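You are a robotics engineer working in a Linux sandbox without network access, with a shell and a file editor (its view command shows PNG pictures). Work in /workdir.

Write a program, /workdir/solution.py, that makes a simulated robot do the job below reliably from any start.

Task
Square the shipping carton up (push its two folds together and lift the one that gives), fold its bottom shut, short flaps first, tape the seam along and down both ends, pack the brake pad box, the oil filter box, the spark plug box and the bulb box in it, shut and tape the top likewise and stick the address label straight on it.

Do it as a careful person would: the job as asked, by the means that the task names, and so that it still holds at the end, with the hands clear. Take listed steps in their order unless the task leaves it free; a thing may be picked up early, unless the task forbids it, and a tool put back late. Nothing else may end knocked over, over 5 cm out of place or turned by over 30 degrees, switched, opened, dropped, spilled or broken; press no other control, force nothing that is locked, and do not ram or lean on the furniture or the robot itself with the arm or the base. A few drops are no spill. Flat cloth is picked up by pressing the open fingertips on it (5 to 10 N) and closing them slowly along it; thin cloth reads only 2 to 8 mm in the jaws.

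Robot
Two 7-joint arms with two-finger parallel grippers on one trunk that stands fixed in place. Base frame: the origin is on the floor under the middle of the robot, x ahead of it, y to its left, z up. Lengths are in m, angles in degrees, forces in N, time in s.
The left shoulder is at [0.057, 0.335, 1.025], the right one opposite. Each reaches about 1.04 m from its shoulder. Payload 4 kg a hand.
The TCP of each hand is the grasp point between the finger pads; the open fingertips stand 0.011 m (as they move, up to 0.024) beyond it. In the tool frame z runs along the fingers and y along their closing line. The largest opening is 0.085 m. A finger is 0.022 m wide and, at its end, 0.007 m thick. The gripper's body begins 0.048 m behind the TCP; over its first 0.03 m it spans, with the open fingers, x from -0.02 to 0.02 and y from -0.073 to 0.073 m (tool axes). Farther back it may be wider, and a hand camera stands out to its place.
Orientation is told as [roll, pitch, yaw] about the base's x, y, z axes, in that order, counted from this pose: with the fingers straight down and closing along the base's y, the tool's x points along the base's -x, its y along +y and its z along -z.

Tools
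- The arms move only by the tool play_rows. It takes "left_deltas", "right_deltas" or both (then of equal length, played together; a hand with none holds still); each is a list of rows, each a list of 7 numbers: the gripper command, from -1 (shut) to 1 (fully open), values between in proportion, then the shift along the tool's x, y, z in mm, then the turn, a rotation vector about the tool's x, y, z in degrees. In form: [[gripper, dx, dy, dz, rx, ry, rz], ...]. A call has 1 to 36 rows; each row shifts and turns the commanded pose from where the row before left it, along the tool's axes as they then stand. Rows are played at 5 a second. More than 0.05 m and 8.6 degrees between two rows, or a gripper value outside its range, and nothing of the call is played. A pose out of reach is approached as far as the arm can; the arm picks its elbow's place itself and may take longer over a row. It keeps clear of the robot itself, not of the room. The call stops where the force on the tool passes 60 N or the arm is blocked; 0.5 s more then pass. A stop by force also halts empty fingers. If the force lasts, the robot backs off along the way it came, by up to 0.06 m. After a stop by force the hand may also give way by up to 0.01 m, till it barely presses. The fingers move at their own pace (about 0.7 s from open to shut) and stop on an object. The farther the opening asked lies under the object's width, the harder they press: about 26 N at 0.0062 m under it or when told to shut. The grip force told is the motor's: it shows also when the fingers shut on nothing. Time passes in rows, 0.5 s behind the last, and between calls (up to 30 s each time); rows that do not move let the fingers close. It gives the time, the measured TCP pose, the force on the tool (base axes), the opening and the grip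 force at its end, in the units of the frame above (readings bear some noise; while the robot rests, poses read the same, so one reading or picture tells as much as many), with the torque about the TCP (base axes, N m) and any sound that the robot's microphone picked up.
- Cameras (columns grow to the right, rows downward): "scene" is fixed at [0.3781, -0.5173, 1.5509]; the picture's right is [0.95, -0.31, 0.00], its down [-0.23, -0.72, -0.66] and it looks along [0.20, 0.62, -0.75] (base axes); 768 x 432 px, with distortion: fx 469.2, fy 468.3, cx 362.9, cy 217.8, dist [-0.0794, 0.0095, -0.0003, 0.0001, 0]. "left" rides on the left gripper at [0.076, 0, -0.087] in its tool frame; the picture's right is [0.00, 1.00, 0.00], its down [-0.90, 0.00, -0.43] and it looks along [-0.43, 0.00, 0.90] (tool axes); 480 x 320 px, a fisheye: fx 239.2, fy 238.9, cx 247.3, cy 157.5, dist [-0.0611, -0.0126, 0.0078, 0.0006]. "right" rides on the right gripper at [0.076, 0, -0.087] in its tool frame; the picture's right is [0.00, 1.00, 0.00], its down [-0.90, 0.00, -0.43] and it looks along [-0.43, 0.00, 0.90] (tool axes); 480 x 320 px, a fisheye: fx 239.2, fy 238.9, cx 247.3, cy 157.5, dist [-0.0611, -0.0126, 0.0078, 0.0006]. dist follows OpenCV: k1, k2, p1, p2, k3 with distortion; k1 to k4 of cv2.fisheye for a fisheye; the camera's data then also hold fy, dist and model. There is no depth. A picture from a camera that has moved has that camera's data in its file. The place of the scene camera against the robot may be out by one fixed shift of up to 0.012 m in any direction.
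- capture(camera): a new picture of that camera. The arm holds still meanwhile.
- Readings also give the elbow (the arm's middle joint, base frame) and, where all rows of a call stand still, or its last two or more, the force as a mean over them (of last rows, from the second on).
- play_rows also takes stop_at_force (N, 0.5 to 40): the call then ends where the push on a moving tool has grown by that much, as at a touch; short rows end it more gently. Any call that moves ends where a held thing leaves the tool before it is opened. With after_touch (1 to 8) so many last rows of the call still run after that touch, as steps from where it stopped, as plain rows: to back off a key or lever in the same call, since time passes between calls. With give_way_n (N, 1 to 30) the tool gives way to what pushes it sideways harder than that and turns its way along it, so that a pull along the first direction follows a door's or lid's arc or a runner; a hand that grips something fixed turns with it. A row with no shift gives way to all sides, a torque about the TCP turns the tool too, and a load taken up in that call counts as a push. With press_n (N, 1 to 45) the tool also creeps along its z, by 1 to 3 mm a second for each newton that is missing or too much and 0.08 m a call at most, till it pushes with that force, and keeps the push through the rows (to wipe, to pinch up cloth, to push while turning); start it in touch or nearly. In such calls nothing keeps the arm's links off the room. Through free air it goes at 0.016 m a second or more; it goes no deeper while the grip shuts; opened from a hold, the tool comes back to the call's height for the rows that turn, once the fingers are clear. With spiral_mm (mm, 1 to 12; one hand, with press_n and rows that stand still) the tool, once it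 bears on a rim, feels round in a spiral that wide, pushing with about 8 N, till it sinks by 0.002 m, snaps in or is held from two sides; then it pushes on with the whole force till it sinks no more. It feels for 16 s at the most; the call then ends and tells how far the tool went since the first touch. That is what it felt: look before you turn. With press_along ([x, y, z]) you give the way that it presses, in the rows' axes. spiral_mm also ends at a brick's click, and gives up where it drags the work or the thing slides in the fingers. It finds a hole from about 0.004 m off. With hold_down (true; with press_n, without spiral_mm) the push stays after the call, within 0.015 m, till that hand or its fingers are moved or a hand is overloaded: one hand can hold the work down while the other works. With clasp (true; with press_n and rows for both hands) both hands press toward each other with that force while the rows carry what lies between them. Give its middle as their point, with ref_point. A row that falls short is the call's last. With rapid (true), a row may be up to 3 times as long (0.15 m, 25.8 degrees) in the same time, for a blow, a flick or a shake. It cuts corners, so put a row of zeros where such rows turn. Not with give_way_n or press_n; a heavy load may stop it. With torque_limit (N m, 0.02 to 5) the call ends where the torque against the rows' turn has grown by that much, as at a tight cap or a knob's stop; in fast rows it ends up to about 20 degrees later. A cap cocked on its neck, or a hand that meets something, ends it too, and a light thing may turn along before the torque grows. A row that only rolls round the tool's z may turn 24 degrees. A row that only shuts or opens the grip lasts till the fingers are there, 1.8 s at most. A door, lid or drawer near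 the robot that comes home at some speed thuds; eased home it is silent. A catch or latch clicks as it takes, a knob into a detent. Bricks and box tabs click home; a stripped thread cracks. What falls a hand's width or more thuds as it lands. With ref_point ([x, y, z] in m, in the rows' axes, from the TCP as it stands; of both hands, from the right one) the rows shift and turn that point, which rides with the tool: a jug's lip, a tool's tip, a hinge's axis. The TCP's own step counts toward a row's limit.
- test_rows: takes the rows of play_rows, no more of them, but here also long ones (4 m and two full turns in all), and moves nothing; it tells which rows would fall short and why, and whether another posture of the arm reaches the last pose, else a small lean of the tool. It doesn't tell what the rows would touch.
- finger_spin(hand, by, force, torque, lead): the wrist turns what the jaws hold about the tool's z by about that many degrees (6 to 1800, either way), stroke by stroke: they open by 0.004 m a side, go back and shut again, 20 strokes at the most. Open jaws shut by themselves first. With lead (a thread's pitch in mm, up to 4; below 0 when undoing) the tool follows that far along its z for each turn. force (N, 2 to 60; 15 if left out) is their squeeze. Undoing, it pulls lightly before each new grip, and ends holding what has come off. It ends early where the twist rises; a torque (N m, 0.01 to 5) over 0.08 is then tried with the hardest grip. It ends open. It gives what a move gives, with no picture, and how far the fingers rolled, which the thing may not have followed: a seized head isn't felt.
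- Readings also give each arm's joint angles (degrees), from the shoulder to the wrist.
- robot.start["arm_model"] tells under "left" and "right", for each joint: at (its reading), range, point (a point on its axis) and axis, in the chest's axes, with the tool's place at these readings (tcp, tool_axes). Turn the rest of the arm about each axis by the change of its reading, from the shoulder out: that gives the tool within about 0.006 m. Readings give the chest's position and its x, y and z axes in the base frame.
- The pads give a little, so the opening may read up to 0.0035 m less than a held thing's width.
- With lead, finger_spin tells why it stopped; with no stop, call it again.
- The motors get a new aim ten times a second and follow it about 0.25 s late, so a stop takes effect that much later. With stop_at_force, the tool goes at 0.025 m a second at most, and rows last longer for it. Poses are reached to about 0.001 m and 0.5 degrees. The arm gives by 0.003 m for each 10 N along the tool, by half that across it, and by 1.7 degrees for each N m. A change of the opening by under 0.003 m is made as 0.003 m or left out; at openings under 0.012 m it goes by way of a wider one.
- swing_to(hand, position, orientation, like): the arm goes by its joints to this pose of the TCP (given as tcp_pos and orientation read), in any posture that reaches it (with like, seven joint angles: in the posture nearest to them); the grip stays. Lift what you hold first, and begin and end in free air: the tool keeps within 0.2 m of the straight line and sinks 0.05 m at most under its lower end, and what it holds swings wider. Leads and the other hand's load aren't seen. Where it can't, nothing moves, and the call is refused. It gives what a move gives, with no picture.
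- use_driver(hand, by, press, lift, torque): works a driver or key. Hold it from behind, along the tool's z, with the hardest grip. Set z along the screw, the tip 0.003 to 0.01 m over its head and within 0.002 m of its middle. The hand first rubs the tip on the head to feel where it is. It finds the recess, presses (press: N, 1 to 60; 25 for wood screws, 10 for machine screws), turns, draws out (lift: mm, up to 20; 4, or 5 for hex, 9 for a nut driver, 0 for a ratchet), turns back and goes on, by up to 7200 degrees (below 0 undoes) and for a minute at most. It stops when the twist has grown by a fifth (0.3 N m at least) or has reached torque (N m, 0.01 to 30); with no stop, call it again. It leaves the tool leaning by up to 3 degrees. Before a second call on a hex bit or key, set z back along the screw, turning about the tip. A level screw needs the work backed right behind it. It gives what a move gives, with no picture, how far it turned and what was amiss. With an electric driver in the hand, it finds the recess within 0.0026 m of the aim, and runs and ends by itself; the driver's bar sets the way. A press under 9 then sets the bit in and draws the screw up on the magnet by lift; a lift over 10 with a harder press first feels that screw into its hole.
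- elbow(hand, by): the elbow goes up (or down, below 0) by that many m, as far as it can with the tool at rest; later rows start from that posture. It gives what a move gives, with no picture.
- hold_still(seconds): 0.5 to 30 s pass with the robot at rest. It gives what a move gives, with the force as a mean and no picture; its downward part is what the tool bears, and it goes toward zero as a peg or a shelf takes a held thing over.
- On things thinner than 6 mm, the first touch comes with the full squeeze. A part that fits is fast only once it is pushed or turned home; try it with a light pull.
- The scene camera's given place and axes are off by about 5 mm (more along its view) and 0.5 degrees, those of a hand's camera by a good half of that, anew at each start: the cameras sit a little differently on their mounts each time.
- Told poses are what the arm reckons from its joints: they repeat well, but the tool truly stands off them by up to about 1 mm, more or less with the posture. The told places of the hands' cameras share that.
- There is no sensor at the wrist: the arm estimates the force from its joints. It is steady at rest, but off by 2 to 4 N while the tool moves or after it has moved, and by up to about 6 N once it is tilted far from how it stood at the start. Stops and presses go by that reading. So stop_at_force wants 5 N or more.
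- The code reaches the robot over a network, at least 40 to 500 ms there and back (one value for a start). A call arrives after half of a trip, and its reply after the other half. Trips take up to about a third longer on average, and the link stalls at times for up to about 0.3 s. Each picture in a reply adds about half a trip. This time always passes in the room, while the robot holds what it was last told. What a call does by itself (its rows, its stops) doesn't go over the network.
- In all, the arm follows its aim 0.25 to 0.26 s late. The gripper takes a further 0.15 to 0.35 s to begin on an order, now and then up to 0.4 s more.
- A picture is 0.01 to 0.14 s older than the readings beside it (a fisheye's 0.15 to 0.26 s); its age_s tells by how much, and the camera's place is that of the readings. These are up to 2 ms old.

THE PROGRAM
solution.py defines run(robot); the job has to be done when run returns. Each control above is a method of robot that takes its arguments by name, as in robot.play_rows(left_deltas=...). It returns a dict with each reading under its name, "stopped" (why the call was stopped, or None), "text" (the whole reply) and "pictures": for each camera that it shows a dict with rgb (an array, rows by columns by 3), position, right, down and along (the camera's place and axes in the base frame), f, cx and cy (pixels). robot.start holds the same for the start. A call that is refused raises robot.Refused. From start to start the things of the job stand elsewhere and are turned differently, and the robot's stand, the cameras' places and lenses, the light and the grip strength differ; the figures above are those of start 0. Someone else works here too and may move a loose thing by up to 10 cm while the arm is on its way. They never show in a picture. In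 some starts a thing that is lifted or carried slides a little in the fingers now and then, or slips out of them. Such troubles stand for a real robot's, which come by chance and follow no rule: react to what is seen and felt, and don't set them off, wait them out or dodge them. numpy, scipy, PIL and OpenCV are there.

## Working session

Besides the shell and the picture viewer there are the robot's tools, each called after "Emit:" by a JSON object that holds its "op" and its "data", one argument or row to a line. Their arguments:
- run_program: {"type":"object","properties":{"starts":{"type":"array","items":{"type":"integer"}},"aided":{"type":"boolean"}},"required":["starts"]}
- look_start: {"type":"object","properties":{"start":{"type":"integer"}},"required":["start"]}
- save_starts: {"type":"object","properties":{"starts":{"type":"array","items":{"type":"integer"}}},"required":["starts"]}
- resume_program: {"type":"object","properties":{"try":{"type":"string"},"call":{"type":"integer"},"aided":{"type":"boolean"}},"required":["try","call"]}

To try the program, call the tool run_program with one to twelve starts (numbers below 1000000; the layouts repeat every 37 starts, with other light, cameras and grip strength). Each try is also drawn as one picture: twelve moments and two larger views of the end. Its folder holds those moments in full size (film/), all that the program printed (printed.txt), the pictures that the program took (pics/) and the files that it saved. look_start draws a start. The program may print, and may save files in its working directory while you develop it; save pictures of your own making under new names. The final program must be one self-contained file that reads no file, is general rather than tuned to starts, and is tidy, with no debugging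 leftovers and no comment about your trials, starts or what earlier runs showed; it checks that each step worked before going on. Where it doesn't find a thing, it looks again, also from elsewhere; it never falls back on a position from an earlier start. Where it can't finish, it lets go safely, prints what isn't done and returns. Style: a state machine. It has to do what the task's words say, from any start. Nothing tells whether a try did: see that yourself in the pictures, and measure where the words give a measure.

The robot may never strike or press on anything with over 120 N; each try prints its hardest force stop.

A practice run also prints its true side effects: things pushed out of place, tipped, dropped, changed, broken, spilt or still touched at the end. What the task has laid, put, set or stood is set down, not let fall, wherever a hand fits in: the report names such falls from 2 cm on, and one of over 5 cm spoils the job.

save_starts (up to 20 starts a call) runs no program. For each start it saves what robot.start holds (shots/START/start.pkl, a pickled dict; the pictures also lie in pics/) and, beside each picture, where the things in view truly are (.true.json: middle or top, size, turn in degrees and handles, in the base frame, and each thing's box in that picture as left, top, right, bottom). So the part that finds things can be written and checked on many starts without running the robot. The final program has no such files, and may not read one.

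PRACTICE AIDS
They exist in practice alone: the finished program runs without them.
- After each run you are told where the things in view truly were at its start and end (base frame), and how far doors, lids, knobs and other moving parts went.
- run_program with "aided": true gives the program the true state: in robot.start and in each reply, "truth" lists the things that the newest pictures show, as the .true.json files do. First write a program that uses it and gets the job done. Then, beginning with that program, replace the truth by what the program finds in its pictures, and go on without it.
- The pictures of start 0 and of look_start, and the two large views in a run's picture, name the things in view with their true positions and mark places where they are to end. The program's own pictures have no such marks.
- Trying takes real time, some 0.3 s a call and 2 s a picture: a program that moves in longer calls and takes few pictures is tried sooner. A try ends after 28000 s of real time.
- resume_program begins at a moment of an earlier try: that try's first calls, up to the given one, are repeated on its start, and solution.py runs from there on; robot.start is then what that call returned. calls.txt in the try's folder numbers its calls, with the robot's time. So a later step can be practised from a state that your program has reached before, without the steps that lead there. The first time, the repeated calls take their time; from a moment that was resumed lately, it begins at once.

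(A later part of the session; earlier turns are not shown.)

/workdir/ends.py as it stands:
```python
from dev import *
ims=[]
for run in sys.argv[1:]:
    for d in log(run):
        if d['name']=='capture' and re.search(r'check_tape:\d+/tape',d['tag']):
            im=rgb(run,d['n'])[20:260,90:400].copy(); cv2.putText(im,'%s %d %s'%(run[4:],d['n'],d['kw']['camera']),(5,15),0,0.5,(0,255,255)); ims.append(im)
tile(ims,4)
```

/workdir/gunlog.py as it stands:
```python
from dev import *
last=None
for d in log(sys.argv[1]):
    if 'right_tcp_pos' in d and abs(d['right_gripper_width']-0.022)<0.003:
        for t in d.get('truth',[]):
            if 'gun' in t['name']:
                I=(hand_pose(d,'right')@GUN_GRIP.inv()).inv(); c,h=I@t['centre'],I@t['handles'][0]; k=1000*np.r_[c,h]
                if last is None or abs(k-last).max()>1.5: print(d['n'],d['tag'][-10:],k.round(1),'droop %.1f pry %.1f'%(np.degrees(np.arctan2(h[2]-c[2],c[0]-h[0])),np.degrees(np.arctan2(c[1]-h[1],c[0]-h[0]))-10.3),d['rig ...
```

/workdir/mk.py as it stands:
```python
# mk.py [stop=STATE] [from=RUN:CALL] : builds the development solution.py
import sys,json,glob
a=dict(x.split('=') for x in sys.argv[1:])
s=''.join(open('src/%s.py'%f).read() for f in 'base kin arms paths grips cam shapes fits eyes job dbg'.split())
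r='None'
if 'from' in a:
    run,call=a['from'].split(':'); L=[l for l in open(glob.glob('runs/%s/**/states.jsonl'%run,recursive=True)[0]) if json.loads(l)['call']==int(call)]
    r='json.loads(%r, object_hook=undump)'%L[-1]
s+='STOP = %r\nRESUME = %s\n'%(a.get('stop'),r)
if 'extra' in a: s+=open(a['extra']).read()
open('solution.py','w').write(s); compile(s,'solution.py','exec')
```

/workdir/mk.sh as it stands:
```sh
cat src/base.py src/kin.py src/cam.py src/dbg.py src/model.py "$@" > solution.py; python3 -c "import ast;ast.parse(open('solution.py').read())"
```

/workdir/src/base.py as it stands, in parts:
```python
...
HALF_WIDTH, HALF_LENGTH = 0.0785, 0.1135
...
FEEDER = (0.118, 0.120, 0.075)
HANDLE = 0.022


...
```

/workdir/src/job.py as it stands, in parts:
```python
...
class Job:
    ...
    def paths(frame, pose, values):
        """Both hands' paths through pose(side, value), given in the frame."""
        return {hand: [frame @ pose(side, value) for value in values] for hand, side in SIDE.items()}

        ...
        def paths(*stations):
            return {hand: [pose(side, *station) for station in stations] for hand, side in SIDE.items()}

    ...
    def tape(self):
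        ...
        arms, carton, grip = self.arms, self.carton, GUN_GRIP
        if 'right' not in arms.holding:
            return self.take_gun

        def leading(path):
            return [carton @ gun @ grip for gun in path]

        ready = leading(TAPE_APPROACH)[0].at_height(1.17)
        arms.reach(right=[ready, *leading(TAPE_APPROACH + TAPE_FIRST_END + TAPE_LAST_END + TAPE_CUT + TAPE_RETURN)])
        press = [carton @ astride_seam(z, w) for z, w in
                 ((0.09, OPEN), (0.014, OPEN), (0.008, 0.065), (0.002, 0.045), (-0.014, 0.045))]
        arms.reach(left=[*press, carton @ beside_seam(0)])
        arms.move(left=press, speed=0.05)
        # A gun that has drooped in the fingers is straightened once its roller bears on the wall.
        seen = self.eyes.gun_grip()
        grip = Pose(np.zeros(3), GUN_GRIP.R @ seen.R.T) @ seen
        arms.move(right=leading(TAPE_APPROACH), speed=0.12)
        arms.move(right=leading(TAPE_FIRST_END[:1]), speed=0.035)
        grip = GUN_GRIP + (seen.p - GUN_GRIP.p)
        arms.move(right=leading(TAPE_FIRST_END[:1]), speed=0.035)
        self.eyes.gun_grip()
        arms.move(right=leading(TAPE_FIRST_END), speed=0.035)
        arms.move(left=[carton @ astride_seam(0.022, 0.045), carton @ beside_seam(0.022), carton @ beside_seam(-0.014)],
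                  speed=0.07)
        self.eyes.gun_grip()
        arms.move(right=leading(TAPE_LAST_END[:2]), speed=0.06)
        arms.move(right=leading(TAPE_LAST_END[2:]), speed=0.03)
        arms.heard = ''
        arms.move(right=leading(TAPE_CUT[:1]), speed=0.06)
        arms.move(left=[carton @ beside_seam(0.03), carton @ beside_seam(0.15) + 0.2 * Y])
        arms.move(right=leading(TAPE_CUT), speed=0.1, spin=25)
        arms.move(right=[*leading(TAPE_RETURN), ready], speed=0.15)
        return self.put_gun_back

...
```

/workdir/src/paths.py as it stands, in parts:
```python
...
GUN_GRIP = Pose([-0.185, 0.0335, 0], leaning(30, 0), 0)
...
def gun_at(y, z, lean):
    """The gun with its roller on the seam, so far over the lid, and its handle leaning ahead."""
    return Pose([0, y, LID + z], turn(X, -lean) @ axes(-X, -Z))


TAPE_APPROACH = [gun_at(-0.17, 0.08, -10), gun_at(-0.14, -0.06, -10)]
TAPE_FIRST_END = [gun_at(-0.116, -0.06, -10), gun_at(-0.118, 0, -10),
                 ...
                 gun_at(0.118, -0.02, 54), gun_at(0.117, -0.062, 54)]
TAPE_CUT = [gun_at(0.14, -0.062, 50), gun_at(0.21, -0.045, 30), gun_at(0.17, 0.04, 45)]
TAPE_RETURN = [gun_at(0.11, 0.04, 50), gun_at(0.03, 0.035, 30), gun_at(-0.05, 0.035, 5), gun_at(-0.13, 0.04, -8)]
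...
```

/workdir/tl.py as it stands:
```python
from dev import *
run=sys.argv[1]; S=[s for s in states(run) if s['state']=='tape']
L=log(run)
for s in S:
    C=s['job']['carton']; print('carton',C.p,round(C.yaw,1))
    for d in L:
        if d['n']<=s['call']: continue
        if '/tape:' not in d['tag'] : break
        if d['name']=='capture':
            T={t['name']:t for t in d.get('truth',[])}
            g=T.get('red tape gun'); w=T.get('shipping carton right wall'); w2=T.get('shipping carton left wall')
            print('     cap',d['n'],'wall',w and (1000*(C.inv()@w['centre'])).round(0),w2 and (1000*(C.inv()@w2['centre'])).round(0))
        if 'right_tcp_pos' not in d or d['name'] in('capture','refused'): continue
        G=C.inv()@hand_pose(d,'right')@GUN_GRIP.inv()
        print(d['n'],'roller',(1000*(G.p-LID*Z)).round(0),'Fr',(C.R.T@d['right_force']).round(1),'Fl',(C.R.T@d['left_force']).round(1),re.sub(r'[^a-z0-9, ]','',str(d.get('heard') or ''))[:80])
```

Emit:
{"op": "resume_program", "data": {
  "try": "050_start9",
  "call": 84,
  "aided": true
}}

```text
start 9: the program ran to its end; ended at 223 s after 19 calls; force stops 0; side effects: pk carton back bottom is still touched; pk carton front bottom is still touched; pk gun is still touched; picture: runs/051_start9/film.png
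truly, at the start (base frame, m): shipping carton middle [0.586, 0.041, 0.742], turned -96.0 degrees; brake pad box middle [0.507, 0.235, 0.755], turned -69.0 degrees; shipping carton inside top [0.544, 0.045, 0.818], turned -96.0 degrees; oil filter box middle [0.509, 0.357, 0.764], turned -127.0 degrees; spark plug box middle [0.609, 0.214, 0.753], turned 168.0 degrees; bulb box middle [0.606, 0.368, 0.759], turned -118.0 degrees; address label middle [0.778, 0.213, 0.815], turned -120.0 degrees; shipping carton back bottom flap middle [0.484, -0.099, 0.751], turned to 0.0 degrees (shut 90.0, open 0.0); shipping carton right bottom flap middle [0.484, -0.134, 0.744], turned to -0.0 degrees (shut 90.0, open 0.0); shipping carton front bottom flap middle [0.5, 0.05, 0.742], turned to 0.0 degrees (shut 90.0, open 0.0); shipping carton left bottom flap middle [0.508, 0.085, 0.748], turned to 0.0 degrees (shut 90.0, open 0.0); shipping carton back wall middle [0.57, -0.108, 0.751], turned to 178.0 degrees (shut 90.0, open 0.0); shipping carton right wall middle [0.566, -0.143, 0.744], turned to 2.0 degrees (shut 90.0, open 0.0); shipping carton left wall middle [0.59, 0.076, 0.748], turned to 2.0 degrees (shut 90.0, open 0.0); shipping carton back top flap middle [0.656, -0.117, 0.751], turned to 0.0 degrees (shut 90.0, open 0.0); shipping carton right top flap middle [0.648, -0.152, 0.744], turned to -0.0 degrees (shut 90.0, open 0.0)
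truly, at the end (base frame, m): shipping carton middle [0.511, -0.146, 0.864], turned -46.0 degrees; brake pad box middle [0.507, 0.235, 0.755], turned -69.0 degrees; shipping carton inside top [0.566, -0.093, 0.906], turned -46.0 degrees; oil filter box middle [0.509, 0.357, 0.764], turned -127.0 degrees; spark plug box middle [0.609, 0.214, 0.753], turned 168.0 degrees; bulb box middle [0.606, 0.368, 0.759], turned -118.0 degrees; address label middle [0.778, 0.213, 0.815], turned -120.0 degrees; shipping carton left bottom flap middle [0.514, -0.04, 0.908], turned to 90.0 degrees (shut 90.0, open 0.0); red tape gun middle [0.717, -0.246, 1.036], turned 126.0 degrees; shipping carton left wall middle [0.488, -0.013, 0.864], turned to 89.9 degrees (shut 90.0, open 0.0); shipping carton front bottom flap middle [0.538, -0.12, 0.912], turned to 90.3 degrees (shut 90.0, open 0.0); shipping carton back bottom flap middle [0.594, -0.066, 0.912], turned to 90.3 degrees (shut 90.0, open 0.0); shipping carton back wall middle [0.621, -0.039, 0.864], turned to 90.1 degrees (shut 90.0, open 0.0); shipping carton right bottom flap middle [0.617, -0.145, 0.908], turned to 90.0 degrees (shut 90.0, open 0.0); shipping carton left top flap middle [0.488, -0.013, 0.782], turned to -0.0 degrees (shut 90.0, open 0.0); shipping carton front top flap middle [0.511, -0.146, 0.778], turned to 1.1 degrees (shut 90.0, open 0.0)
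truly, parts that move: shipping carton back bottom flap turns from 90 (shut) to 0 (open) degrees: 0 at the start, 0 to 90.3 on the way, 90.3 at the end; shipping carton right bottom flap turns from 90 (shut) to 0 (open) degrees: -0 at the start, -0 to 94.2 on the way, 90 at the end; shipping carton front bottom flap turns from 90 (shut) to 0 (open) degrees: 0 at the start, 0 to 90.3 on the way, 90.3 at the end; shipping carton left bottom flap turns from 90 (shut) to 0 (open) degrees: 0 at the start, 0 to 104.6 on the way, 90 at the end; shipping carton back wall turns from 90 (shut) to 0 (open) degrees: 178 at the start, 46.6 to 178 on the way, 90.1 at the end; shipping carton right wall turns from 90 (shut) to 0 (open) degrees: 2 at the start, 2 to 133.4 on the way, 89.9 at the end; shipping carton left wall turns from 90 (shut) to 0 (open) degrees: 2 at the start, 2 to 133.4 on the way, 89.9 at the end; shipping carton back top flap turns from 90 (shut) to 0 (open) degrees: 0 at the start, 0 to 2.2 on the way, 2.2 at the end
```

```bash
cd /workdir && cat runs/051_start9/out.txt
```

```text
free [  -1. -138.  -60.] F [ 0.4  4.7 -5.9] w 0.022 24.9 slide 1 droop 0.5 pry 0.4 [  1. 112.  -0.] 
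-0.12 [  -1. -123.  -60.] F [ 0.2  1.2 -4.9] w 0.022 24.6 slide 1 droop 0.5 pry 0.2 [  1. 112.  -0.] 
-0.116 [  -1. -122.  -61.] F [ 0.1 -0.2 -4.7] w 0.022 24.8 slide 1 droop 1.1 pry 1.0 [  1. 112.  -0.] 
-0.112 [  -1. -121.  -61.] F [-0.1 -1.2 -5. ] w 0.0224 25.0 slide 1 droop 0.9 pry 0.7 [  1. 112.  -0.] 
-0.108 [  -0. -118.  -61.] F [ 0.4 -2.7 -3.9] w 0.0228 24.5 slide 1 droop 0.4 pry 1.7 [  1. 112.  -0.] 
-0.104 [  -0. -115.  -61.] F [-0.6 -3.7 -4.4] w 0.0232 25.1 slide 1 droop 0.4 pry 3.2 [  1. 112.  -0.] 
-0.1 [  -0. -112.  -61.] F [-0.4 -3.3 -3.7] w 0.0236 24.6 slide 1 droop 0.4 pry 4.0 [  1. 112.  -0.] 
-0.096 [  -0. -108.  -61.] F [ 0.1 -3.3 -3.3] w 0.024 25.2 slide 1 droop -0.0 pry 5.2 [  1. 112.  -0.] 
-0.092 [  -0. -104.  -61.] F [ 0.6 -2.8 -4.7] w 0.0248 24.9 slide 2 droop -0.5 pry 6.6 [  1. 112.  -0.] 
-0.104 [  -1. -106.  -61.] F [-0.9  2.7 -4.4] w 0.0244 25.0 slide 1 droop 0.2 pry 6.0 [  1. 112.  -0.] 
-0.04 [  -1. -106.  -41.] F [ 1.1  1.2 -7.1] w 0.0244 24.6 slide 2 droop -0.3 pry 5.5 [  1. 112.  -0.] 
-0.02 [  -1. -107.  -20.] F [-0.6 -0.4 -7.8] w 0.0244 25.4 slide 2 droop -0.3 pry 5.5 [  1. 112.  -0.] 
-0.005 [  -1. -107.   -5.] F [-0.5  0.9 -6.4] w 0.0244 24.7 slide 2 droop 0.3 pry 5.9 [  1. 112.  -0.] 
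off [  -1. -139.   -5.] F [ 0.4  4.  -6. ] w 0.022 24.7 slide 3 droop 1.5 pry 1.2 [  1. 112.  -0.] 
# end call 103 t 222.8
```

```bash
cd /workdir && python3 - <<'E'
s=open('src/paths.py').read()
a=s.index('TAPE_APPROACH ='); b=s.index('TAPE_CUT =')
s=s[:a]+'''def gun_on(y, z, lean, normal):
    """The gun with its roller pressed on a face. Arm and wrist give way, so it is led deeper by as much."""
    gun = gun_at(y, z, lean) + (ROLLER - 0.0015) * normal
    lever, force = gun.R @ GUN_GRIP.p, -6.5 * normal
    return gun + 0.00035 * force + 0.053 * np.cross(np.cross(lever, force), lever)


TAPE_APPROACH = [gun_at(-0.17, 0.08, -10), gun_at(-0.14, -0.06, -20)]
TAPE_FIRST_END = [gun_on(-HALF_LENGTH, -0.062, -20, -Y), gun_on(0.002 - HALF_LENGTH, 0, -20, -Y),
                  gun_at(-0.109, ROLLER, -15), gun_on(-0.103, 0, -10, Z), gun_on(-0.05, 0, 5, Z)]
TAPE_LID = [gun_on(0, 0, 15, Z), gun_on(0.05, 0, 30, Z), gun_on(0.108, 0, 50, Z)]
TAPE_LAST_END = [gun_at(0.123, 0.008, 54), gun_at(0.127, -0.006, 54),
                 gun_on(HALF_LENGTH, -0.011, 54, Y), gun_on(HALF_LENGTH - 0.001, -0.062, 54, Y)]
'''+s[b:]
s=s.replace('''    """The gun with its roller on the seam, so far over the lid, and its handle leaning ahead."""''','''    """The gun with its roller in the seam's plane, so far over the lid, and its handle leaning ahead."""''')
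open('src/paths.py','w').write(s)
s=open('src/base.py').read()
s=s.replace("HANDLE = 0.022\n","HANDLE, ROLLER = 0.022, 0.012  # the tape gun: its handle's width and its roller's radius\n")
open('src/base.py','w').write(s)
s=open('src/job.py').read()
s=s.replace("TAPE_APPROACH + TAPE_FIRST_END + TAPE_LAST_END","TAPE_APPROACH + TAPE_FIRST_END + TAPE_LID + TAPE_LAST_END")
s=s.replace("leading(TAPE_LAST_END[:2])","leading(TAPE_LID)").replace("leading(TAPE_LAST_END[2:])","leading(TAPE_LAST_END)")
open('src/job.py','w').write(s)
E
(python3 dry.py 32 8 17 & python3 dry.py 33 19 5; wait)
```

```text
== 33 t=676  swings 17
   Bstand:137/roll:58           str 6.8 0.1 aa 0.409 hh 999 wall 0.041 sw 9.000
== 32 t=652  swings 8
== 19 t=656  swings 13
== 8 t=647  swings 8
== 5 t=642  swings 12
== 17 t=644  swings 10
```

```bash
cd /workdir && sed -i 's/gun_at(-0.14, -0.06, -20)/gun_at(-0.14, -0.06, -30)/; s/-0.062, -20, -Y), gun_on(0.002 - HALF_LENGTH, 0, -20, -Y)/-0.062, -30, -Y), gun_on(0.002 - HALF_LENGTH, 0, -25, -Y)/; s/gun_at(-0.109, ROLLER, -15), gun_on(-0.103, 0, -10, Z)/gun_at(-0.111, ROLLER, -20), gun_on(-0.103, 0, -15, Z)/' src/paths.py && (python3 dry.py 32 8 17 & python3 dry.py 33 19 5; wait)
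```

```text
== 32 t=654  swings 8
== 33 t=678  swings 17
   Bstand:137/roll:58           str 6.8 0.1 aa 0.409 hh 999 wall 0.041 sw 9.000
== 19 t=658  swings 13
== 8 t=649  swings 8
== 5 t=644  swings 12
== 17 t=646  swings 10
```

```bash
cd /workdir && python3 mk.py stop=turn_over; for r in runs/*; do python3 - $r <<'E'
import sys,json,os
f=sys.argv[1]+'/log.jsonl'
if os.path.exists(f):
    F=[d['right_grasp_force'] for d in map(json.loads,open(f)) if abs(d.get('right_gripper_width',0)-0.022)<0.001 and d['right_grasp_force']>10]
    if F: print(sys.argv[1].split('_')[1],round(sum(F)/len(F)))
E
done | sort -u | tr '\n' ';'
```

```text
start10 43;start17 20;start19 39;start32 37;start5 41;start8 25;start9 25;
```

Emit:
{"op": "run_program", "data": {
  "starts": [17,9,11,12],
  "aided": true
}}

```text
start 17: the program ran to its end; ended at 343 s after 127 calls; force stops 0; side effects: none; picture: runs/052_start17/film.png
truly, at the start (base frame, m): brake pad box middle [0.486, 0.294, 0.755], turned -82.0 degrees; shipping carton inside top [0.544, 0.125, 0.818], turned -89.0 degrees; oil filter box middle [0.538, 0.4, 0.764], turned -90.0 degrees; spark plug box middle [0.618, 0.328, 0.753], turned -128.0 degrees; bulb box middle [0.618, 0.432, 0.759], turned -69.0 degrees; address label middle [0.765, 0.344, 0.815], turned -69.0 degrees; shipping carton back bottom flap middle [0.504, -0.026, 0.751], turned to 0.0 degrees (shut 90.0, open 0.0); shipping carton right bottom flap middle [0.508, -0.061, 0.744], turned to -0.0 degrees (shut 90.0, open 0.0); shipping carton front bottom flap middle [0.5, 0.124, 0.742], turned to 0.0 degrees (shut 90.0, open 0.0); label feeder middle [0.767, 0.345, 0.777], turned -69.0 degrees; shipping carton left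 bottom flap middle [0.503, 0.159, 0.748], turned to 0.0 degrees (shut 90.0, open 0.0); shipping carton back wall middle [0.59, -0.024, 0.751], turned to 178.0 degrees (shut 90.0, open 0.0); shipping carton right wall middle [0.591, -0.06, 0.744], turned to 2.0 degrees (shut 90.0, open 0.0); shipping carton left wall middle [0.586, 0.161, 0.748], turned to 2.0 degrees (shut 90.0, open 0.0)
truly, at the end (base frame, m): shipping carton middle [0.466, 0.03, 0.864], turned -90.0 degrees; brake pad box middle [0.486, 0.294, 0.755], turned -82.0 degrees; shipping carton inside top [0.543, 0.03, 0.906], turned -90.0 degrees; oil filter box middle [0.538, 0.4, 0.764], turned -90.0 degrees; spark plug box middle [0.618, 0.328, 0.753], turned -128.0 degrees; bulb box middle [0.618, 0.432, 0.759], turned -69.0 degrees; address label middle [0.765, 0.344, 0.815], turned -69.0 degrees; shipping carton right bottom flap middle [0.543, -0.044, 0.908], turned to 90.0 degrees (shut 90.0, open 0.0); shipping carton left bottom flap middle [0.543, 0.103, 0.908], turned to 90.0 degrees (shut 90.0, open 0.0); shipping carton right wall middle [0.543, -0.082, 0.864], turned to 89.8 degrees (shut 90.0, open 0.0); shipping carton left wall middle [0.544, 0.141, 0.864], turned to 89.8 degrees (shut 90.0, open 0.0); shipping carton front bottom flap middle [0.505, 0.03, 0.912], turned to 90.3 degrees (shut 90.0, open 0.0); shipping carton back bottom flap middle [0.582, 0.029, 0.912], turned to 90.3 degrees (shut 90.0, open 0.0); shipping carton back wall middle [0.62, 0.029, 0.864], turned to 90.2 degrees (shut 90.0, open 0.0); shipping carton right top flap middle [0.543, -0.082, 0.782], turned to 0.0 degrees (shut 90.0, open 0.0); shipping carton left top flap middle [0.544, 0.141, 0.782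], turned to -0.0 degrees (shut 90.0, open 0.0)
truly, parts that move: shipping carton back bottom flap turns from 90 (shut) to 0 (open) degrees: 0 at the start, 0 to 90.3 on the way, 90.3 at the end; shipping carton right bottom flap turns from 90 (shut) to 0 (open) degrees: -0 at the start, -0 to 94.5 on the way, 90 at the end; shipping carton front bottom flap turns from 90 (shut) to 0 (open) degrees: 0 at the start, 0 to 90.3 on the way, 90.3 at the end; shipping carton left bottom flap turns from 90 (shut) to 0 (open) degrees: 0 at the start, 0 to 105 on the way, 90 at the end; shipping carton back wall turns from 90 (shut) to 0 (open) degrees: 178 at the start, 47.4 to 178 on the way, 90.2 at the end; shipping carton right wall turns from 90 (shut) to 0 (open) degrees: 2 at the start, 2 to 132.6 on the way, 89.8 at the end; shipping carton left wall turns from 90 (shut) to 0 (open) degrees: 2 at the start, 2 to 132.6 on the way, 89.8 at the end; shipping carton right top flap turns from 90 (shut) to 0 (open) degrees: -0 at the start, -0 to -0 on the way, 0 at the end

start 9: the program ran to its end; ended at 318 s after 138 calls; force stops 0; side effects: none; picture: runs/052_start9/film.png
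truly, at the start (base frame, m): shipping carton middle [0.586, 0.041, 0.742], turned -96.0 degrees; brake pad box middle [0.507, 0.235, 0.755], turned -69.0 degrees; shipping carton inside top [0.544, 0.045, 0.818], turned -96.0 degrees; oil filter box middle [0.509, 0.357, 0.764], turned -127.0 degrees; spark plug box middle [0.609, 0.214, 0.753], turned 168.0 degrees; bulb box middle [0.606, 0.368, 0.759], turned -118.0 degrees; address label middle [0.778, 0.213, 0.815], turned -120.0 degrees; shipping carton back bottom flap middle [0.484, -0.099, 0.751], turned to 0.0 degrees (shut 90.0, open 0.0); shipping carton right bottom flap middle [0.484, -0.134, 0.744], turned to -0.0 degrees (shut 90.0, open 0.0); shipping carton front bottom flap middle [0.5, 0.05, 0.742], turned to 0.0 degrees (shut 90.0, open 0.0); shipping carton left bottom flap middle [0.508, 0.085, 0.748], turned to 0.0 degrees (shut 90.0, open 0.0); shipping carton back wall middle [0.57, -0.108, 0.751], turned to 178.0 degrees (shut 90.0, open 0.0); shipping carton right wall middle [0.566, -0.143, 0.744], turned to 2.0 degrees (shut 90.0, open 0.0); shipping carton left wall middle [0.59, 0.076, 0.748], turned to 2.0 degrees (shut 90.0, open 0.0); shipping carton back top flap middle [0.656, -0.117, 0.751], turned to 0.0 degrees (shut 90.0, open 0.0); shipping carton right top flap middle [0.648, -0.152, 0.744], turned to -0.0 degrees (shut 90.0, open 0.0)
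truly, at the end (base frame, m): shipping carton middle [0.468, -0.083, 0.864], turned -90.0 degrees; brake pad box middle [0.507, 0.235, 0.755], turned -69.0 degrees; shipping carton inside top [0.545, -0.083, 0.906], turned -90.0 degrees; oil filter box middle [0.509, 0.357, 0.764], turned -127.0 degrees; spark plug box middle [0.609, 0.214, 0.753], turned 168.0 degrees; bulb box middle [0.606, 0.368, 0.759], turned -118.0 degrees; address label middle [0.778, 0.213, 0.815], turned -120.0 degrees; shipping carton left bottom flap middle [0.545, -0.01, 0.908], turned to 90.0 degrees (shut 90.0, open 0.0); shipping carton right bottom flap middle [0.545, -0.157, 0.908], turned to 90.0 degrees (shut 90.0, open 0.0); shipping carton right wall middle [0.545, -0.195, 0.864], turned to 89.9 degrees (shut 90.0, open 0.0); shipping carton left wall middle [0.545, 0.028, 0.864], turned to 89.9 degrees (shut 90.0, open 0.0); shipping carton front bottom flap middle [0.506, -0.083, 0.912], turned to 90.3 degrees (shut 90.0, open 0.0); shipping carton back bottom flap middle [0.584, -0.083, 0.912], turned to 90.3 degrees (shut 90.0, open 0.0); shipping carton back wall middle [0.622, -0.083, 0.864], turned to 90.1 degrees (shut 90.0, open 0.0); shipping carton right top flap middle [0.545, -0.195, 0.782], turned to 0.0 degrees (shut 90.0, open 0.0); shipping carton left top flap middle [0.545, 0.028, 0.782], turned to -0.0 degrees (shut 90.0, open 0.0)
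truly, parts that move: shipping carton back bottom flap turns from 90 (shut) to 0 (open) degrees: 0 at the start, 0 to 90.3 on the way, 90.3 at the end; shipping carton right bottom flap turns from 90 (shut) to 0 (open) degrees: -0 at the start, -0 to 94.1 on the way, 90 at the end; shipping carton front bottom flap turns from 90 (shut) to 0 (open) degrees: 0 at the start, 0 to 90.3 on the way, 90.3 at the end; shipping carton left bottom flap turns from 90 (shut) to 0 (open) degrees: 0 at the start, 0 to 104.5 on the way, 90 at the end; shipping carton back wall turns from 90 (shut) to 0 (open) degrees: 178 at the start, 46.6 to 178 on the way, 90.1 at the end; shipping carton right wall turns from 90 (shut) to 0 (open) degrees: 2 at the start, 2 to 133.4 on the way, 89.9 at the end; shipping carton left wall turns from 90 (shut) to 0 (open) degrees: 2 at the start, 2 to 133.4 on the way, 89.9 at the end; shipping carton back top flap turns from 90 (shut) to 0 (open) degrees: 0 at the start, 0 to 2.2 on the way, 1.2 at the end

start 11: the program ran to its end; ended at 306 s after 130 calls; force stops 0; side effects: none; picture: runs/052_start11/film.png
truly, at the start (base frame, m): shipping carton middle [0.619, -0.017, 0.742], turned -87.0 degrees; brake pad box middle [0.56, 0.228, 0.755], turned -163.0 degrees; shipping carton inside top [0.577, -0.019, 0.818], turned -87.0 degrees; oil filter box middle [0.557, 0.315, 0.764], turned -97.0 degrees; spark plug box middle [0.669, 0.237, 0.753], turned -147.0 degrees; bulb box middle [0.635, 0.35, 0.759], turned -86.0 degrees; address label middle [0.827, 0.273, 0.815], turned -73.0 degrees; shipping carton back bottom flap middle [0.54, -0.171, 0.751], turned to 0.0 degrees (shut 90.0, open 0.0); shipping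 carton right bottom flap middle [0.546, -0.206, 0.744], turned to -0.0 degrees (shut 90.0, open 0.0); shipping carton back wall middle [0.626, -0.167, 0.751], turned to 178.0 degrees (shut 90.0, open 0.0); shipping carton front bottom flap middle [0.533, -0.021, 0.742], turned to 0.0 degrees (shut 90.0, open 0.0); shipping carton right wall middle [0.628, -0.202, 0.744], turned to 2.0 degrees (shut 90.0, open 0.0); shipping carton left bottom flap middle [0.535, 0.014, 0.748], turned to 0.0 degrees (shut 90.0, open 0.0); shipping carton left wall middle [0.617, 0.018, 0.748], turned to 2.0 degrees (shut 90.0, open 0.0); shipping carton back top flap middle [0.712, -0.163, 0.751], turned to 0.0 degrees (shut 90.0, open 0.0); shipping carton right top flap middle [0.71, -0.198, 0.744], turned to -0.0 degrees (shut 90.0, open 0.0)
truly, at the end (base frame, m): shipping carton middle [0.521, -0.061, 0.864], turned -90.0 degrees; brake pad box middle [0.56, 0.228, 0.755], turned -163.0 degrees; shipping carton inside top [0.598, -0.061, 0.906], turned -90.0 degrees; oil filter box middle [0.557, 0.315, 0.764], turned -97.0 degrees; spark plug box middle [0.669, 0.237, 0.753], turned -147.0 degrees; bulb box middle [0.635, 0.35, 0.759], turned -86.0 degrees; address label middle [0.827, 0.273, 0.815], turned -73.0 degrees; shipping carton left bottom flap middle [0.598, 0.012, 0.908], turned to 90.0 degrees (shut 90.0, open 0.0); shipping carton right bottom flap middle [0.598, -0.135, 0.908], turned to 90.0 degrees (shut 90.0, open 0.0); shipping carton left wall middle [0.598, 0.051, 0.864], turned to 89.8 degrees (shut 90.0, open 0.0); shipping carton right wall middle [0.599, -0.173, 0.864], turned to 89.8 degrees (shut 90.0, open 0.0); shipping carton front bottom flap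 middle [0.559, -0.061, 0.912], turned to 90.3 degrees (shut 90.0, open 0.0); shipping carton back bottom flap middle [0.637, -0.061, 0.912], turned to 90.3 degrees (shut 90.0, open 0.0); shipping carton back wall middle [0.675, -0.061, 0.864], turned to 90.2 degrees (shut 90.0, open 0.0); shipping carton left top flap middle [0.598, 0.051, 0.782], turned to -0.0 degrees (shut 90.0, open 0.0); shipping carton right top flap middle [0.598, -0.173, 0.782], turned to 0.0 degrees (shut 90.0, open 0.0)
truly, parts that move: shipping carton back bottom flap turns from 90 (shut) to 0 (open) degrees: 0 at the start, 0 to 90.3 on the way, 90.3 at the end; shipping carton right bottom flap turns from 90 (shut) to 0 (open) degrees: -0 at the start, -0 to 93.2 on the way, 90 at the end; shipping carton back wall turns from 90 (shut) to 0 (open) degrees: 178 at the start, 47.2 to 178 on the way, 90.2 at the end; shipping carton front bottom flap turns from 90 (shut) to 0 (open) degrees: 0 at the start, 0 to 90.3 on the way, 90.3 at the end; shipping carton right wall turns from 90 (shut) to 0 (open) degrees: 2 at the start, 2 to 132.8 on the way, 89.8 at the end; shipping carton left bottom flap turns from 90 (shut) to 0 (open) degrees: 0 at the start, 0 to 104.1 on the way, 90 at the end; shipping carton left wall turns from 90 (shut) to 0 (open) degrees: 2 at the start, 2 to 132.8 on the way, 89.8 at the end; shipping carton back top flap turns from 90 (shut) to 0 (open) degrees: 0 at the start, 0 to 2.8 on the way, 1.2 at the end

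start 12: the program ran to its end; ended at 336 s after 155 calls; force stops 0; side effects: none; picture: runs/052_start12/film.png
truly, at the start (base frame, m): shipping carton middle [0.602, 0.039, 0.742], turned -88.0 degrees; brake pad box middle [0.497, 0.236, 0.755], turned -85.0 degrees; shipping carton inside top [0.56, 0.037, 0.818], turned -88.0 degrees; oil filter box middle [0.518, 0.35, 0.764], turned -108.0 degrees; spark plug box middle [0.608, 0.227, 0.753], turned 110.0 degrees; bulb box middle [0.593, 0.374, 0.759], turned -87.0 degrees; address label middle [0.735, 0.224, 0.815], turned -81.0 degrees; shipping carton back bottom flap middle [0.522, -0.114, 0.751], turned to 0.0 degrees (shut 90.0, open 0.0); shipping carton right bottom flap middle [0.527, -0.149, 0.744], turned to -0.0 degrees (shut 90.0, open 0.0); shipping carton front bottom flap middle [0.516, 0.035, 0.742], turned to 0.0 degrees (shut 90.0, open 0.0); shipping carton left bottom flap middle [0.519, 0.071, 0.748], turned to 0.0 degrees (shut 90.0, open 0.0); shipping carton back wall middle [0.608, -0.111, 0.751], turned to 178.0 degrees (shut 90.0, open 0.0); shipping carton right wall middle [0.61, -0.146, 0.744], turned to 2.0 degrees (shut 90.0, open 0.0); shipping carton left wall middle [0.601, 0.074, 0.748], turned to 2.0 degrees (shut 90.0, open 0.0); label feeder middle [0.738, 0.225, 0.777], turned -81.0 degrees; shipping carton back top flap middle [0.695, -0.108, 0.751], turned to 0.0 degrees (shut 90.0, open 0.0)
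truly, at the end (base frame, m): shipping carton middle [0.741, -0.26, 0.864], turned -47.0 degrees; brake pad box middle [0.497, 0.236, 0.755], turned -85.0 degrees; shipping carton inside top [0.797, -0.207, 0.906], turned -47.0 degrees; oil filter box middle [0.518, 0.35, 0.764], turned -108.0 degrees; spark plug box middle [0.608, 0.227, 0.753], turned 110.0 degrees; bulb box middle [0.593, 0.374, 0.759], turned -87.0 degrees; address label middle [0.735, 0.224, 0.815], turned -81.0 degrees; shipping carton front bottom flap middle [0.762, -0.239, 0.936], turned to 51.4 degrees (shut 90.0, open 0.0); shipping carton left bottom flap middle [0.747, -0.153, 0.91], turned to 87.1 degrees (shut 90.0, open 0.0); shipping carton left wall middle [0.721, -0.125, 0.864], turned to 89.9 degrees (shut 90.0, open 0.0); shipping carton back bottom flap middle [0.831, -0.175, 0.936], turned to 51.4 degrees (shut 90.0, open 0.0); shipping carton right bottom flap middle [0.847, -0.261, 0.91], turned to 87.1 degrees (shut 90.0, open 0.0); shipping carton left top flap middle [0.721, -0.125, 0.782], turned to -0.0 degrees (shut 90.0, open 0.0)
truly, parts that move: shipping carton back bottom flap turns from 90 (shut) to 0 (open) degrees: 0 at the start, 0 to 90.3 on the way, 51.4 at the end; shipping carton right bottom flap turns from 90 (shut) to 0 (open) degrees: -0 at the start, -0 to 95.3 on the way, 87.1 at the end; shipping carton front bottom flap turns from 90 (shut) to 0 (open) degrees: 0 at the start, 0 to 90.3 on the way, 51.4 at the end; shipping carton left bottom flap turns from 90 (shut) to 0 (open) degrees: 0 at the start, 0 to 105.5 on the way, 87.1 at the end; shipping carton back wall turns from 90 (shut) to 0 (open) degrees: 178 at the start, 46.7 to 178 on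 the way, 90.1 at the end; shipping carton right wall turns from 90 (shut) to 0 (open) degrees: 2 at the start, 2 to 133.3 on the way, 89.9 at the end; shipping carton left wall turns from 90 (shut) to 0 (open) degrees: 2 at the start, 2 to 133.3 on the way, 89.9 at the end; shipping carton back top flap turns from 90 (shut) to 0 (open) degrees: 0 at the start, 0 to 3.7 on the way, 1.1 at the end
check_tape: the carton is not to be seen
check_tape: the carton is not to be seen
check_tape: the carton is not to be seen
Not done: the job from the step "check_tape" on.
```

```bash
cd /workdir && for r in 17 9 11 12; do echo == $r; python3 tl.py 052_start$r | grep -v -e ' -17[0-9]\.' -e ' -169\.' -e ' -3[0-9][0-9]\.' -e '^carton'; grep -e grip -e TROUBLE runs/052_start$r/out.txt | cut -c1-120; done; python3 ends.py 052_start17 052_start9 052_start11
```

```text
== 17
83 roller [ -62. -400.   57.] Fr [-1.7 -2.  -3.9] Fl [3.8 0.8 2.1] 
     cap 88 wall None [  2. 111.  -0.]
89 roller [ -13. -140.  -62.] Fr [-0.1 -2.3 -3.7] Fl [ 2.3  2.9 22.6] 
90 roller [ -12. -122.  -58.] Fr [-1.9 -8.1 -3.2] Fl [ 2.   2.5 22.8] 
91 roller [   0. -121.  -58.] Fr [-2.5 -7.3 -5.5] Fl [ 3.5  1.7 22.3] 
     cap 92 wall [   2. -112.   -0.] [  2. 112.  -0.]
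93 roller [  2. -50.  10.] Fr [-1.5 -3.   4.3] Fl [ 2.9  1.6 22.4] rip, rip, rip
94 roller [  1. -47.  11.] Fr [-0.4 -3.1  1.6] Fl [2.8 0.3 1.6] 
95 roller [  3. -51.  10.] Fr [-2.8 -0.8  5.3] Fl [ 2.1  5.9 18.5] 
     cap 96 wall None [  2. 112.  -0.]
97 roller [  2. 107.   6.] Fr [-0.4 -1.6  4.7] Fl [ 2.7  6.9 18.3] rip, rip, rip, rip
98 roller [  2. 117. -59.] Fr [-2.2  3.1 -0.6] Fl [ 2.1  0.8 16.1] 
99 roller [  2. 137. -64.] Fr [-0.8 -1.9 -3.5] Fl [ 2.1  1.6 16.9] 
100 roller [  2. 137. -64.] Fr [-1.4 -2.  -2.2] Fl [1.7 0.1 1.1] 
101 roller [  3. 167.  37.] Fr [-1.6 -1.3 -1.1] Fl [2.2 0.5 1.5] snap
   grip 88 [ 0.8  0.  -1.6] droop 4.4 0.93 roller err x 0 z 0 F 19.7
   grip 92 [ 2.   0.  -1.5] droop 4.0 0.93 roller err x 1 z 1 F 20.1
   grip 96 [ 3.1  0.  -1.4] droop 0.3 0.92 roller err x 1 z 4 F 19.4
   grip 105 [ 1.1  0.  -2. ] droop 6.2 0.86 roller err x 1 z 4 F 20.3
== 9
     cap 97 wall None [  1. 111.  -0.]
98 roller [  -4. -140.  -60.] Fr [ 0.4  3.8 -4.3] Fl [-0.4  1.7 20.7] 
99 roller [  -5. -123.  -59.] Fr [ 0.6 -1.6 -3.9] Fl [-0.4  1.8 20.6] 
100 roller [  -1. -122.  -58.] Fr [-1.  -1.4 -4.8] Fl [-0.3  1.8 20.6] 
     cap 101 wall [  -0. -112.   -0.] [  1. 111.  -0.]
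102 roller [  3. -49.  11.] Fr [1.3 2.3 1.6] Fl [-0.3  1.3 20.2] rip, rip, rip
103 roller [  3. -48.  11.] Fr [1.6 2.4 1.3] Fl [-1.2  4.5 20.2] 
     cap 104 wall None [  1. 111.  -0.]
105 roller [  2. 111.   9.] Fr [ 1.2  2.3 -0.1] Fl [-1.   4.2 20.4] rip, rip
106 roller [  3. 120. -58.] Fr [ 1.   7.6 -4.7] Fl [ 0.3 -0.7 14.7] snap, rip, rip
107 roller [  2. 130. -60.] Fr [ 0.3  2.7 -4.6] Fl [ 0.1 -1.6  3.5] 
108 roller [  1. 140. -62.] Fr [ 1.1  3.6 -5.4] Fl [ 1.7 -0.9 17. ] 
109 roller [  1. 140. -62.] Fr [ 1.5  3.7 -5.5] Fl [ 0.8 -1.6  0.3] 
110 roller [  1. 140. -62.] Fr [ 2.   3.7 -5.5] Fl [ 0.9 -0.8  0.6] 
111 roller [  0. 170.  39.] Fr [ 2.4  4.  -5. ] Fl [0.1 0.5 0. ] snap
   grip 97 [ 0.5  0.  -1.5] droop 1.8 0.92 roller err x 1 z 4 F 24.9
   grip 101 [ 0.5  0.  -0.4] droop 1.4 0.91 roller err x -0 z 1 F 24.5
   grip 104 [ 2.8  0.  -3.7] droop -1.8 0.92 roller err x 1 z 5 F 24.8
   grip 115 [ 3.6  0.  -4. ] droop -0.6 0.92 roller err x 1 z 5 F 25.0
== 11
     cap 89 wall None [ -0. 112.  -0.]
90 roller [ -33. -140.  -62.] Fr [-2.  -1.1 -5.1] Fl [-1.2  3.4 19.1] 
91 roller [ -33. -123.  -61.] Fr [-2.4 -9.1 -5.2] Fl [-0.9  2.9 18.5] 
92 roller [ -24. -123.  -60.] Fr [-4.4 -7.8 -6.4] Fl [-0.7  3.  18.4] 
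     cap 93 wall [  -1. -111.   -0.] [  1. 112.  -0.]
94 roller [-23. -49.  10.] Fr [-2.3 -3.8 -0.3] Fl [-0.4  2.7 18.2] rip, rip, rip
95 roller [-22. -49.   9.] Fr [-2.7 -3.9  0.2] Fl [-2.3  3.5 16.5] 
     cap 96 wall None [  1. 113.  -0.]
97 roller [-23. 112.   6.] Fr [-0.4 -2.3  0.1] Fl [-1.9  4.5 16.5] snap
98 roller [-22. 119. -58.] Fr [-1.1  1.  -4.8] Fl [-0.4 -0.3 12.3] 
99 roller [-22. 134. -61.] Fr [-1.7 -3.5 -6.7] Fl [ 0.3 -1.4  2.3] 
100 roller [-23. 139. -62.] Fr [-1.5 -3.4 -6.8] Fl [-1.4  0.6 15.8] 
101 roller [-23. 139. -63.] Fr [-1.4 -3.7 -6.8] Fl [-1.6 -1.1 -0.2] 
102 roller [-23. 139. -64.] Fr [-1.7 -3.6 -5.5] Fl [-0.7 -1.4  0. ] 
103 roller [-23. 169.  39.] Fr [-1.9 -2.5 -6.8] Fl [-1.2 -1.2  0.5] 
   grip 89 [ 1.1  0.  23. ] droop 2.9 0.87 roller err x 2 z 3 F 27.8
   grip 93 [ 1.4  0.  21.4] droop 3.8 0.85 roller err x 2 z 3 F 27.4
   grip 96 [ 1.6  0.  23.6] droop 7.0 0.82 roller err x 2 z 4 F 27.8
   grip 107 [ 1.4  0.  22.7] droop 8.2 0.77 roller err x 2 z 1 F 27.6
== 12
     cap 90 wall None [  0. 113.  -0.]
91 roller [ -44. -137.  -64.] Fr [-1.2  3.3 -6.8] Fl [-0.2  5.4 20.6] 
92 roller [ -44. -123.  -64.] Fr [-0.1 -5.5 -6.7] Fl [-0.   5.4 20.6] 
93 roller [  -8. -124.  -59.] Fr [-0.4 -3.5 -3.9] Fl [-0.   5.2 20.3] 
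     cap 94 wall [  -0. -111.   -0.] [  1. 112.  -0.]
95 roller [ -4. -50.  12.] Fr [0.6 0.1 2.8] Fl [ 0.1  4.8 20.2] 
96 roller [ -4. -48.  12.] Fr [0.2 1.1 3.1] Fl [-1.6  5.6 19.7] 
     cap 97 wall None [ 17. 115.  -0.]
98 roller [ -5. 112.   9.] Fr [-2.2  1.   3. ] Fl [-1.3  6.4 17.5] 
99 roller [ -6. 124. -60.] Fr [-2.3  6.8 -3. ] Fl [ 0.3 -0.  15.3] rip, rip
100 roller [ -7. 141. -63.] Fr [-0.8  1.6 -4.7] Fl [ 0.8 -0.5 16.3] 
101 roller [ -6. 139. -61.] Fr [-2.2  1.6 -4.7] Fl [-0.3  0.2  0. ] 
102 roller [ -7. 140. -63.] Fr [-1.2  1.7 -4.3] Fl [ 0.1  0.8 -0.1] 
103 roller [ -8. 171.  39.] Fr [-0.5  2.4 -4.9] Fl [0.7 0.3 0.2] snap
   grip 90 [0.2 0.  7.1] droop 11.4 0.86 roller err x 2 z 0 F 34.4
   grip 94 [-0.   0.   8.6] droop 10.8 0.86 roller err x 2 z 0 F 34.7
   grip 97 [-0.2  0.   9.1] droop 11.2 0.86 roller err x 1 z 0 F 34.4
   grip 107 [-3.5  0.   7.1] droop 13.2 0.84 roller err x 2 z 0 F 35.0
TROUBLE 124 the carton is not to be seen [('check_tape', 1257), ('place', 1099), ('look', 1069)]
TROUBLE 138 the carton is not to be seen [('check_tape', 1257), ('place', 1099), ('look', 1069)]
TROUBLE 152 the carton is not to be seen [('check_tape', 1257), ('place', 1099), ('look', 1069)]
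```

View /workdir/v/a.png

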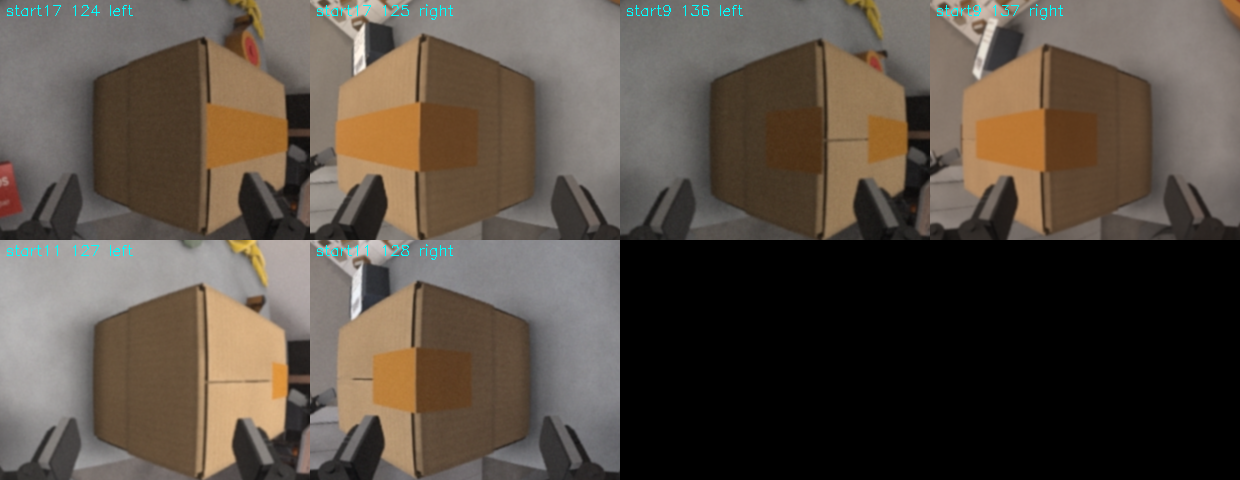

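```bash
cd /workdir && sed -i "s/,d\['right_grasp_force'\]); last=k/,'roller z %.0f'%(1000*(c[2]+1.49*(c[2]-h[2]))),d['right_gripper_width'],d['clock']); last=k/" gunlog.py; for r in 17 11 12; do python3 gunlog.py 052_start$r; echo; done
```

```text
80 e_gun:1204 [-140.7   51.4   -0.2 -234.9   33.5    0.2] droop 0.2 pry 0.5 roller z -1 0.0218 212.3
81 e_gun:1205 [-139.9   50.8   -1.6 -233.9   34.     3.1] droop 2.9 pry -0.2 roller z -9 0.0218 214.4
90 /tape:1228 [-140.4   52.6   -1.8 -232.8   32.     2.9] droop 2.9 pry 2.3 roller z -9 0.0229 241.7
93 /tape:1232 [-141.7   50.3    0.8 -235.3   34.6   -1.6] droop -1.5 pry -0.8 roller z 4 0.0226 252.1
97 /tape:1236 [-143.1   52.5    0.5 -235.6   31.6   -2.2] droop -1.6 pry 2.4 roller z 4 0.0229 265.9
98 /tape:1237 [-141.6   49.3   -0.4 -234.8   34.9   -1. ] droop -0.4 pry -1.5 roller z 1 0.0226 271.2
103 _back:1248 [-140.    51.    -2.7 -233.3   33.3    4. ] droop 4.1 pry 0.5 roller z -13 0.0218 288.9

81 e_gun:1204 [-140.7   50.4    0.5 -234.1   33.9    0.5] droop 0.0 pry -0.3 roller z 1 0.022 185.9
82 e_gun:1205 [-140.3   50.1  -30.1 -233.8   33.8  -30.4] droop -0.2 pry -0.5 roller z -30 0.022 187.7
91 /tape:1228 [-140.1   51.8  -29.  -233.6   33.3  -28.6] droop 0.3 pry 0.9 roller z -30 0.022 211.6
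94 /tape:1232 [-142.7   49.5  -33.2 -236.2   34.6  -26.7] droop 3.9 pry -1.2 roller z -43 0.0223 221.0
97 /tape:1236 [-142.9   51.8  -31.8 -235.1   30.8  -26.9] droop 3.0 pry 2.5 roller z -39 0.0229 232.0
98 /tape:1237 [-141.7   49.8  -33.1 -235.8   34.2  -26.3] droop 4.2 pry -0.8 roller z -43 0.022 236.9
106 _back:1248 [-143.7   50.5  -34.9 -237.2   33.8  -25.9] droop 5.5 pry -0.2 roller z -48 0.022 259.5
109 _back:1251 [-144.4   50.2  -35.7 -237.2   33.5  -24. ] droop 7.2 pry -0.1 roller z -53 0.022 262.5

82 e_gun:1204 [-140.9   50.3    0.  -234.4   33.5    0.2] droop 0.1 pry -0.1 roller z -0 0.0218 197.4
83 e_gun:1205 [-140.6   51.4  -18.9 -233.2   33.7   -3.5] droop 9.4 pry 0.5 roller z -42 0.0218 199.6
98 /tape:1236 [-138.7   52.1  -16.5 -230.3   32.2   -5.9] droop 6.6 pry 2.0 roller z -32 0.0222 246.9
99 /tape:1237 [-136.9   50.   -17.6 -230.    33.8   -5.3] droop 7.5 pry -0.4 roller z -36 0.0218 251.3
106 _back:1248 [-137.8   50.2  -20.8 -228.5   33.9   -1.2] droop 12.2 pry -0.1 roller z -50 0.0218 273.5
```

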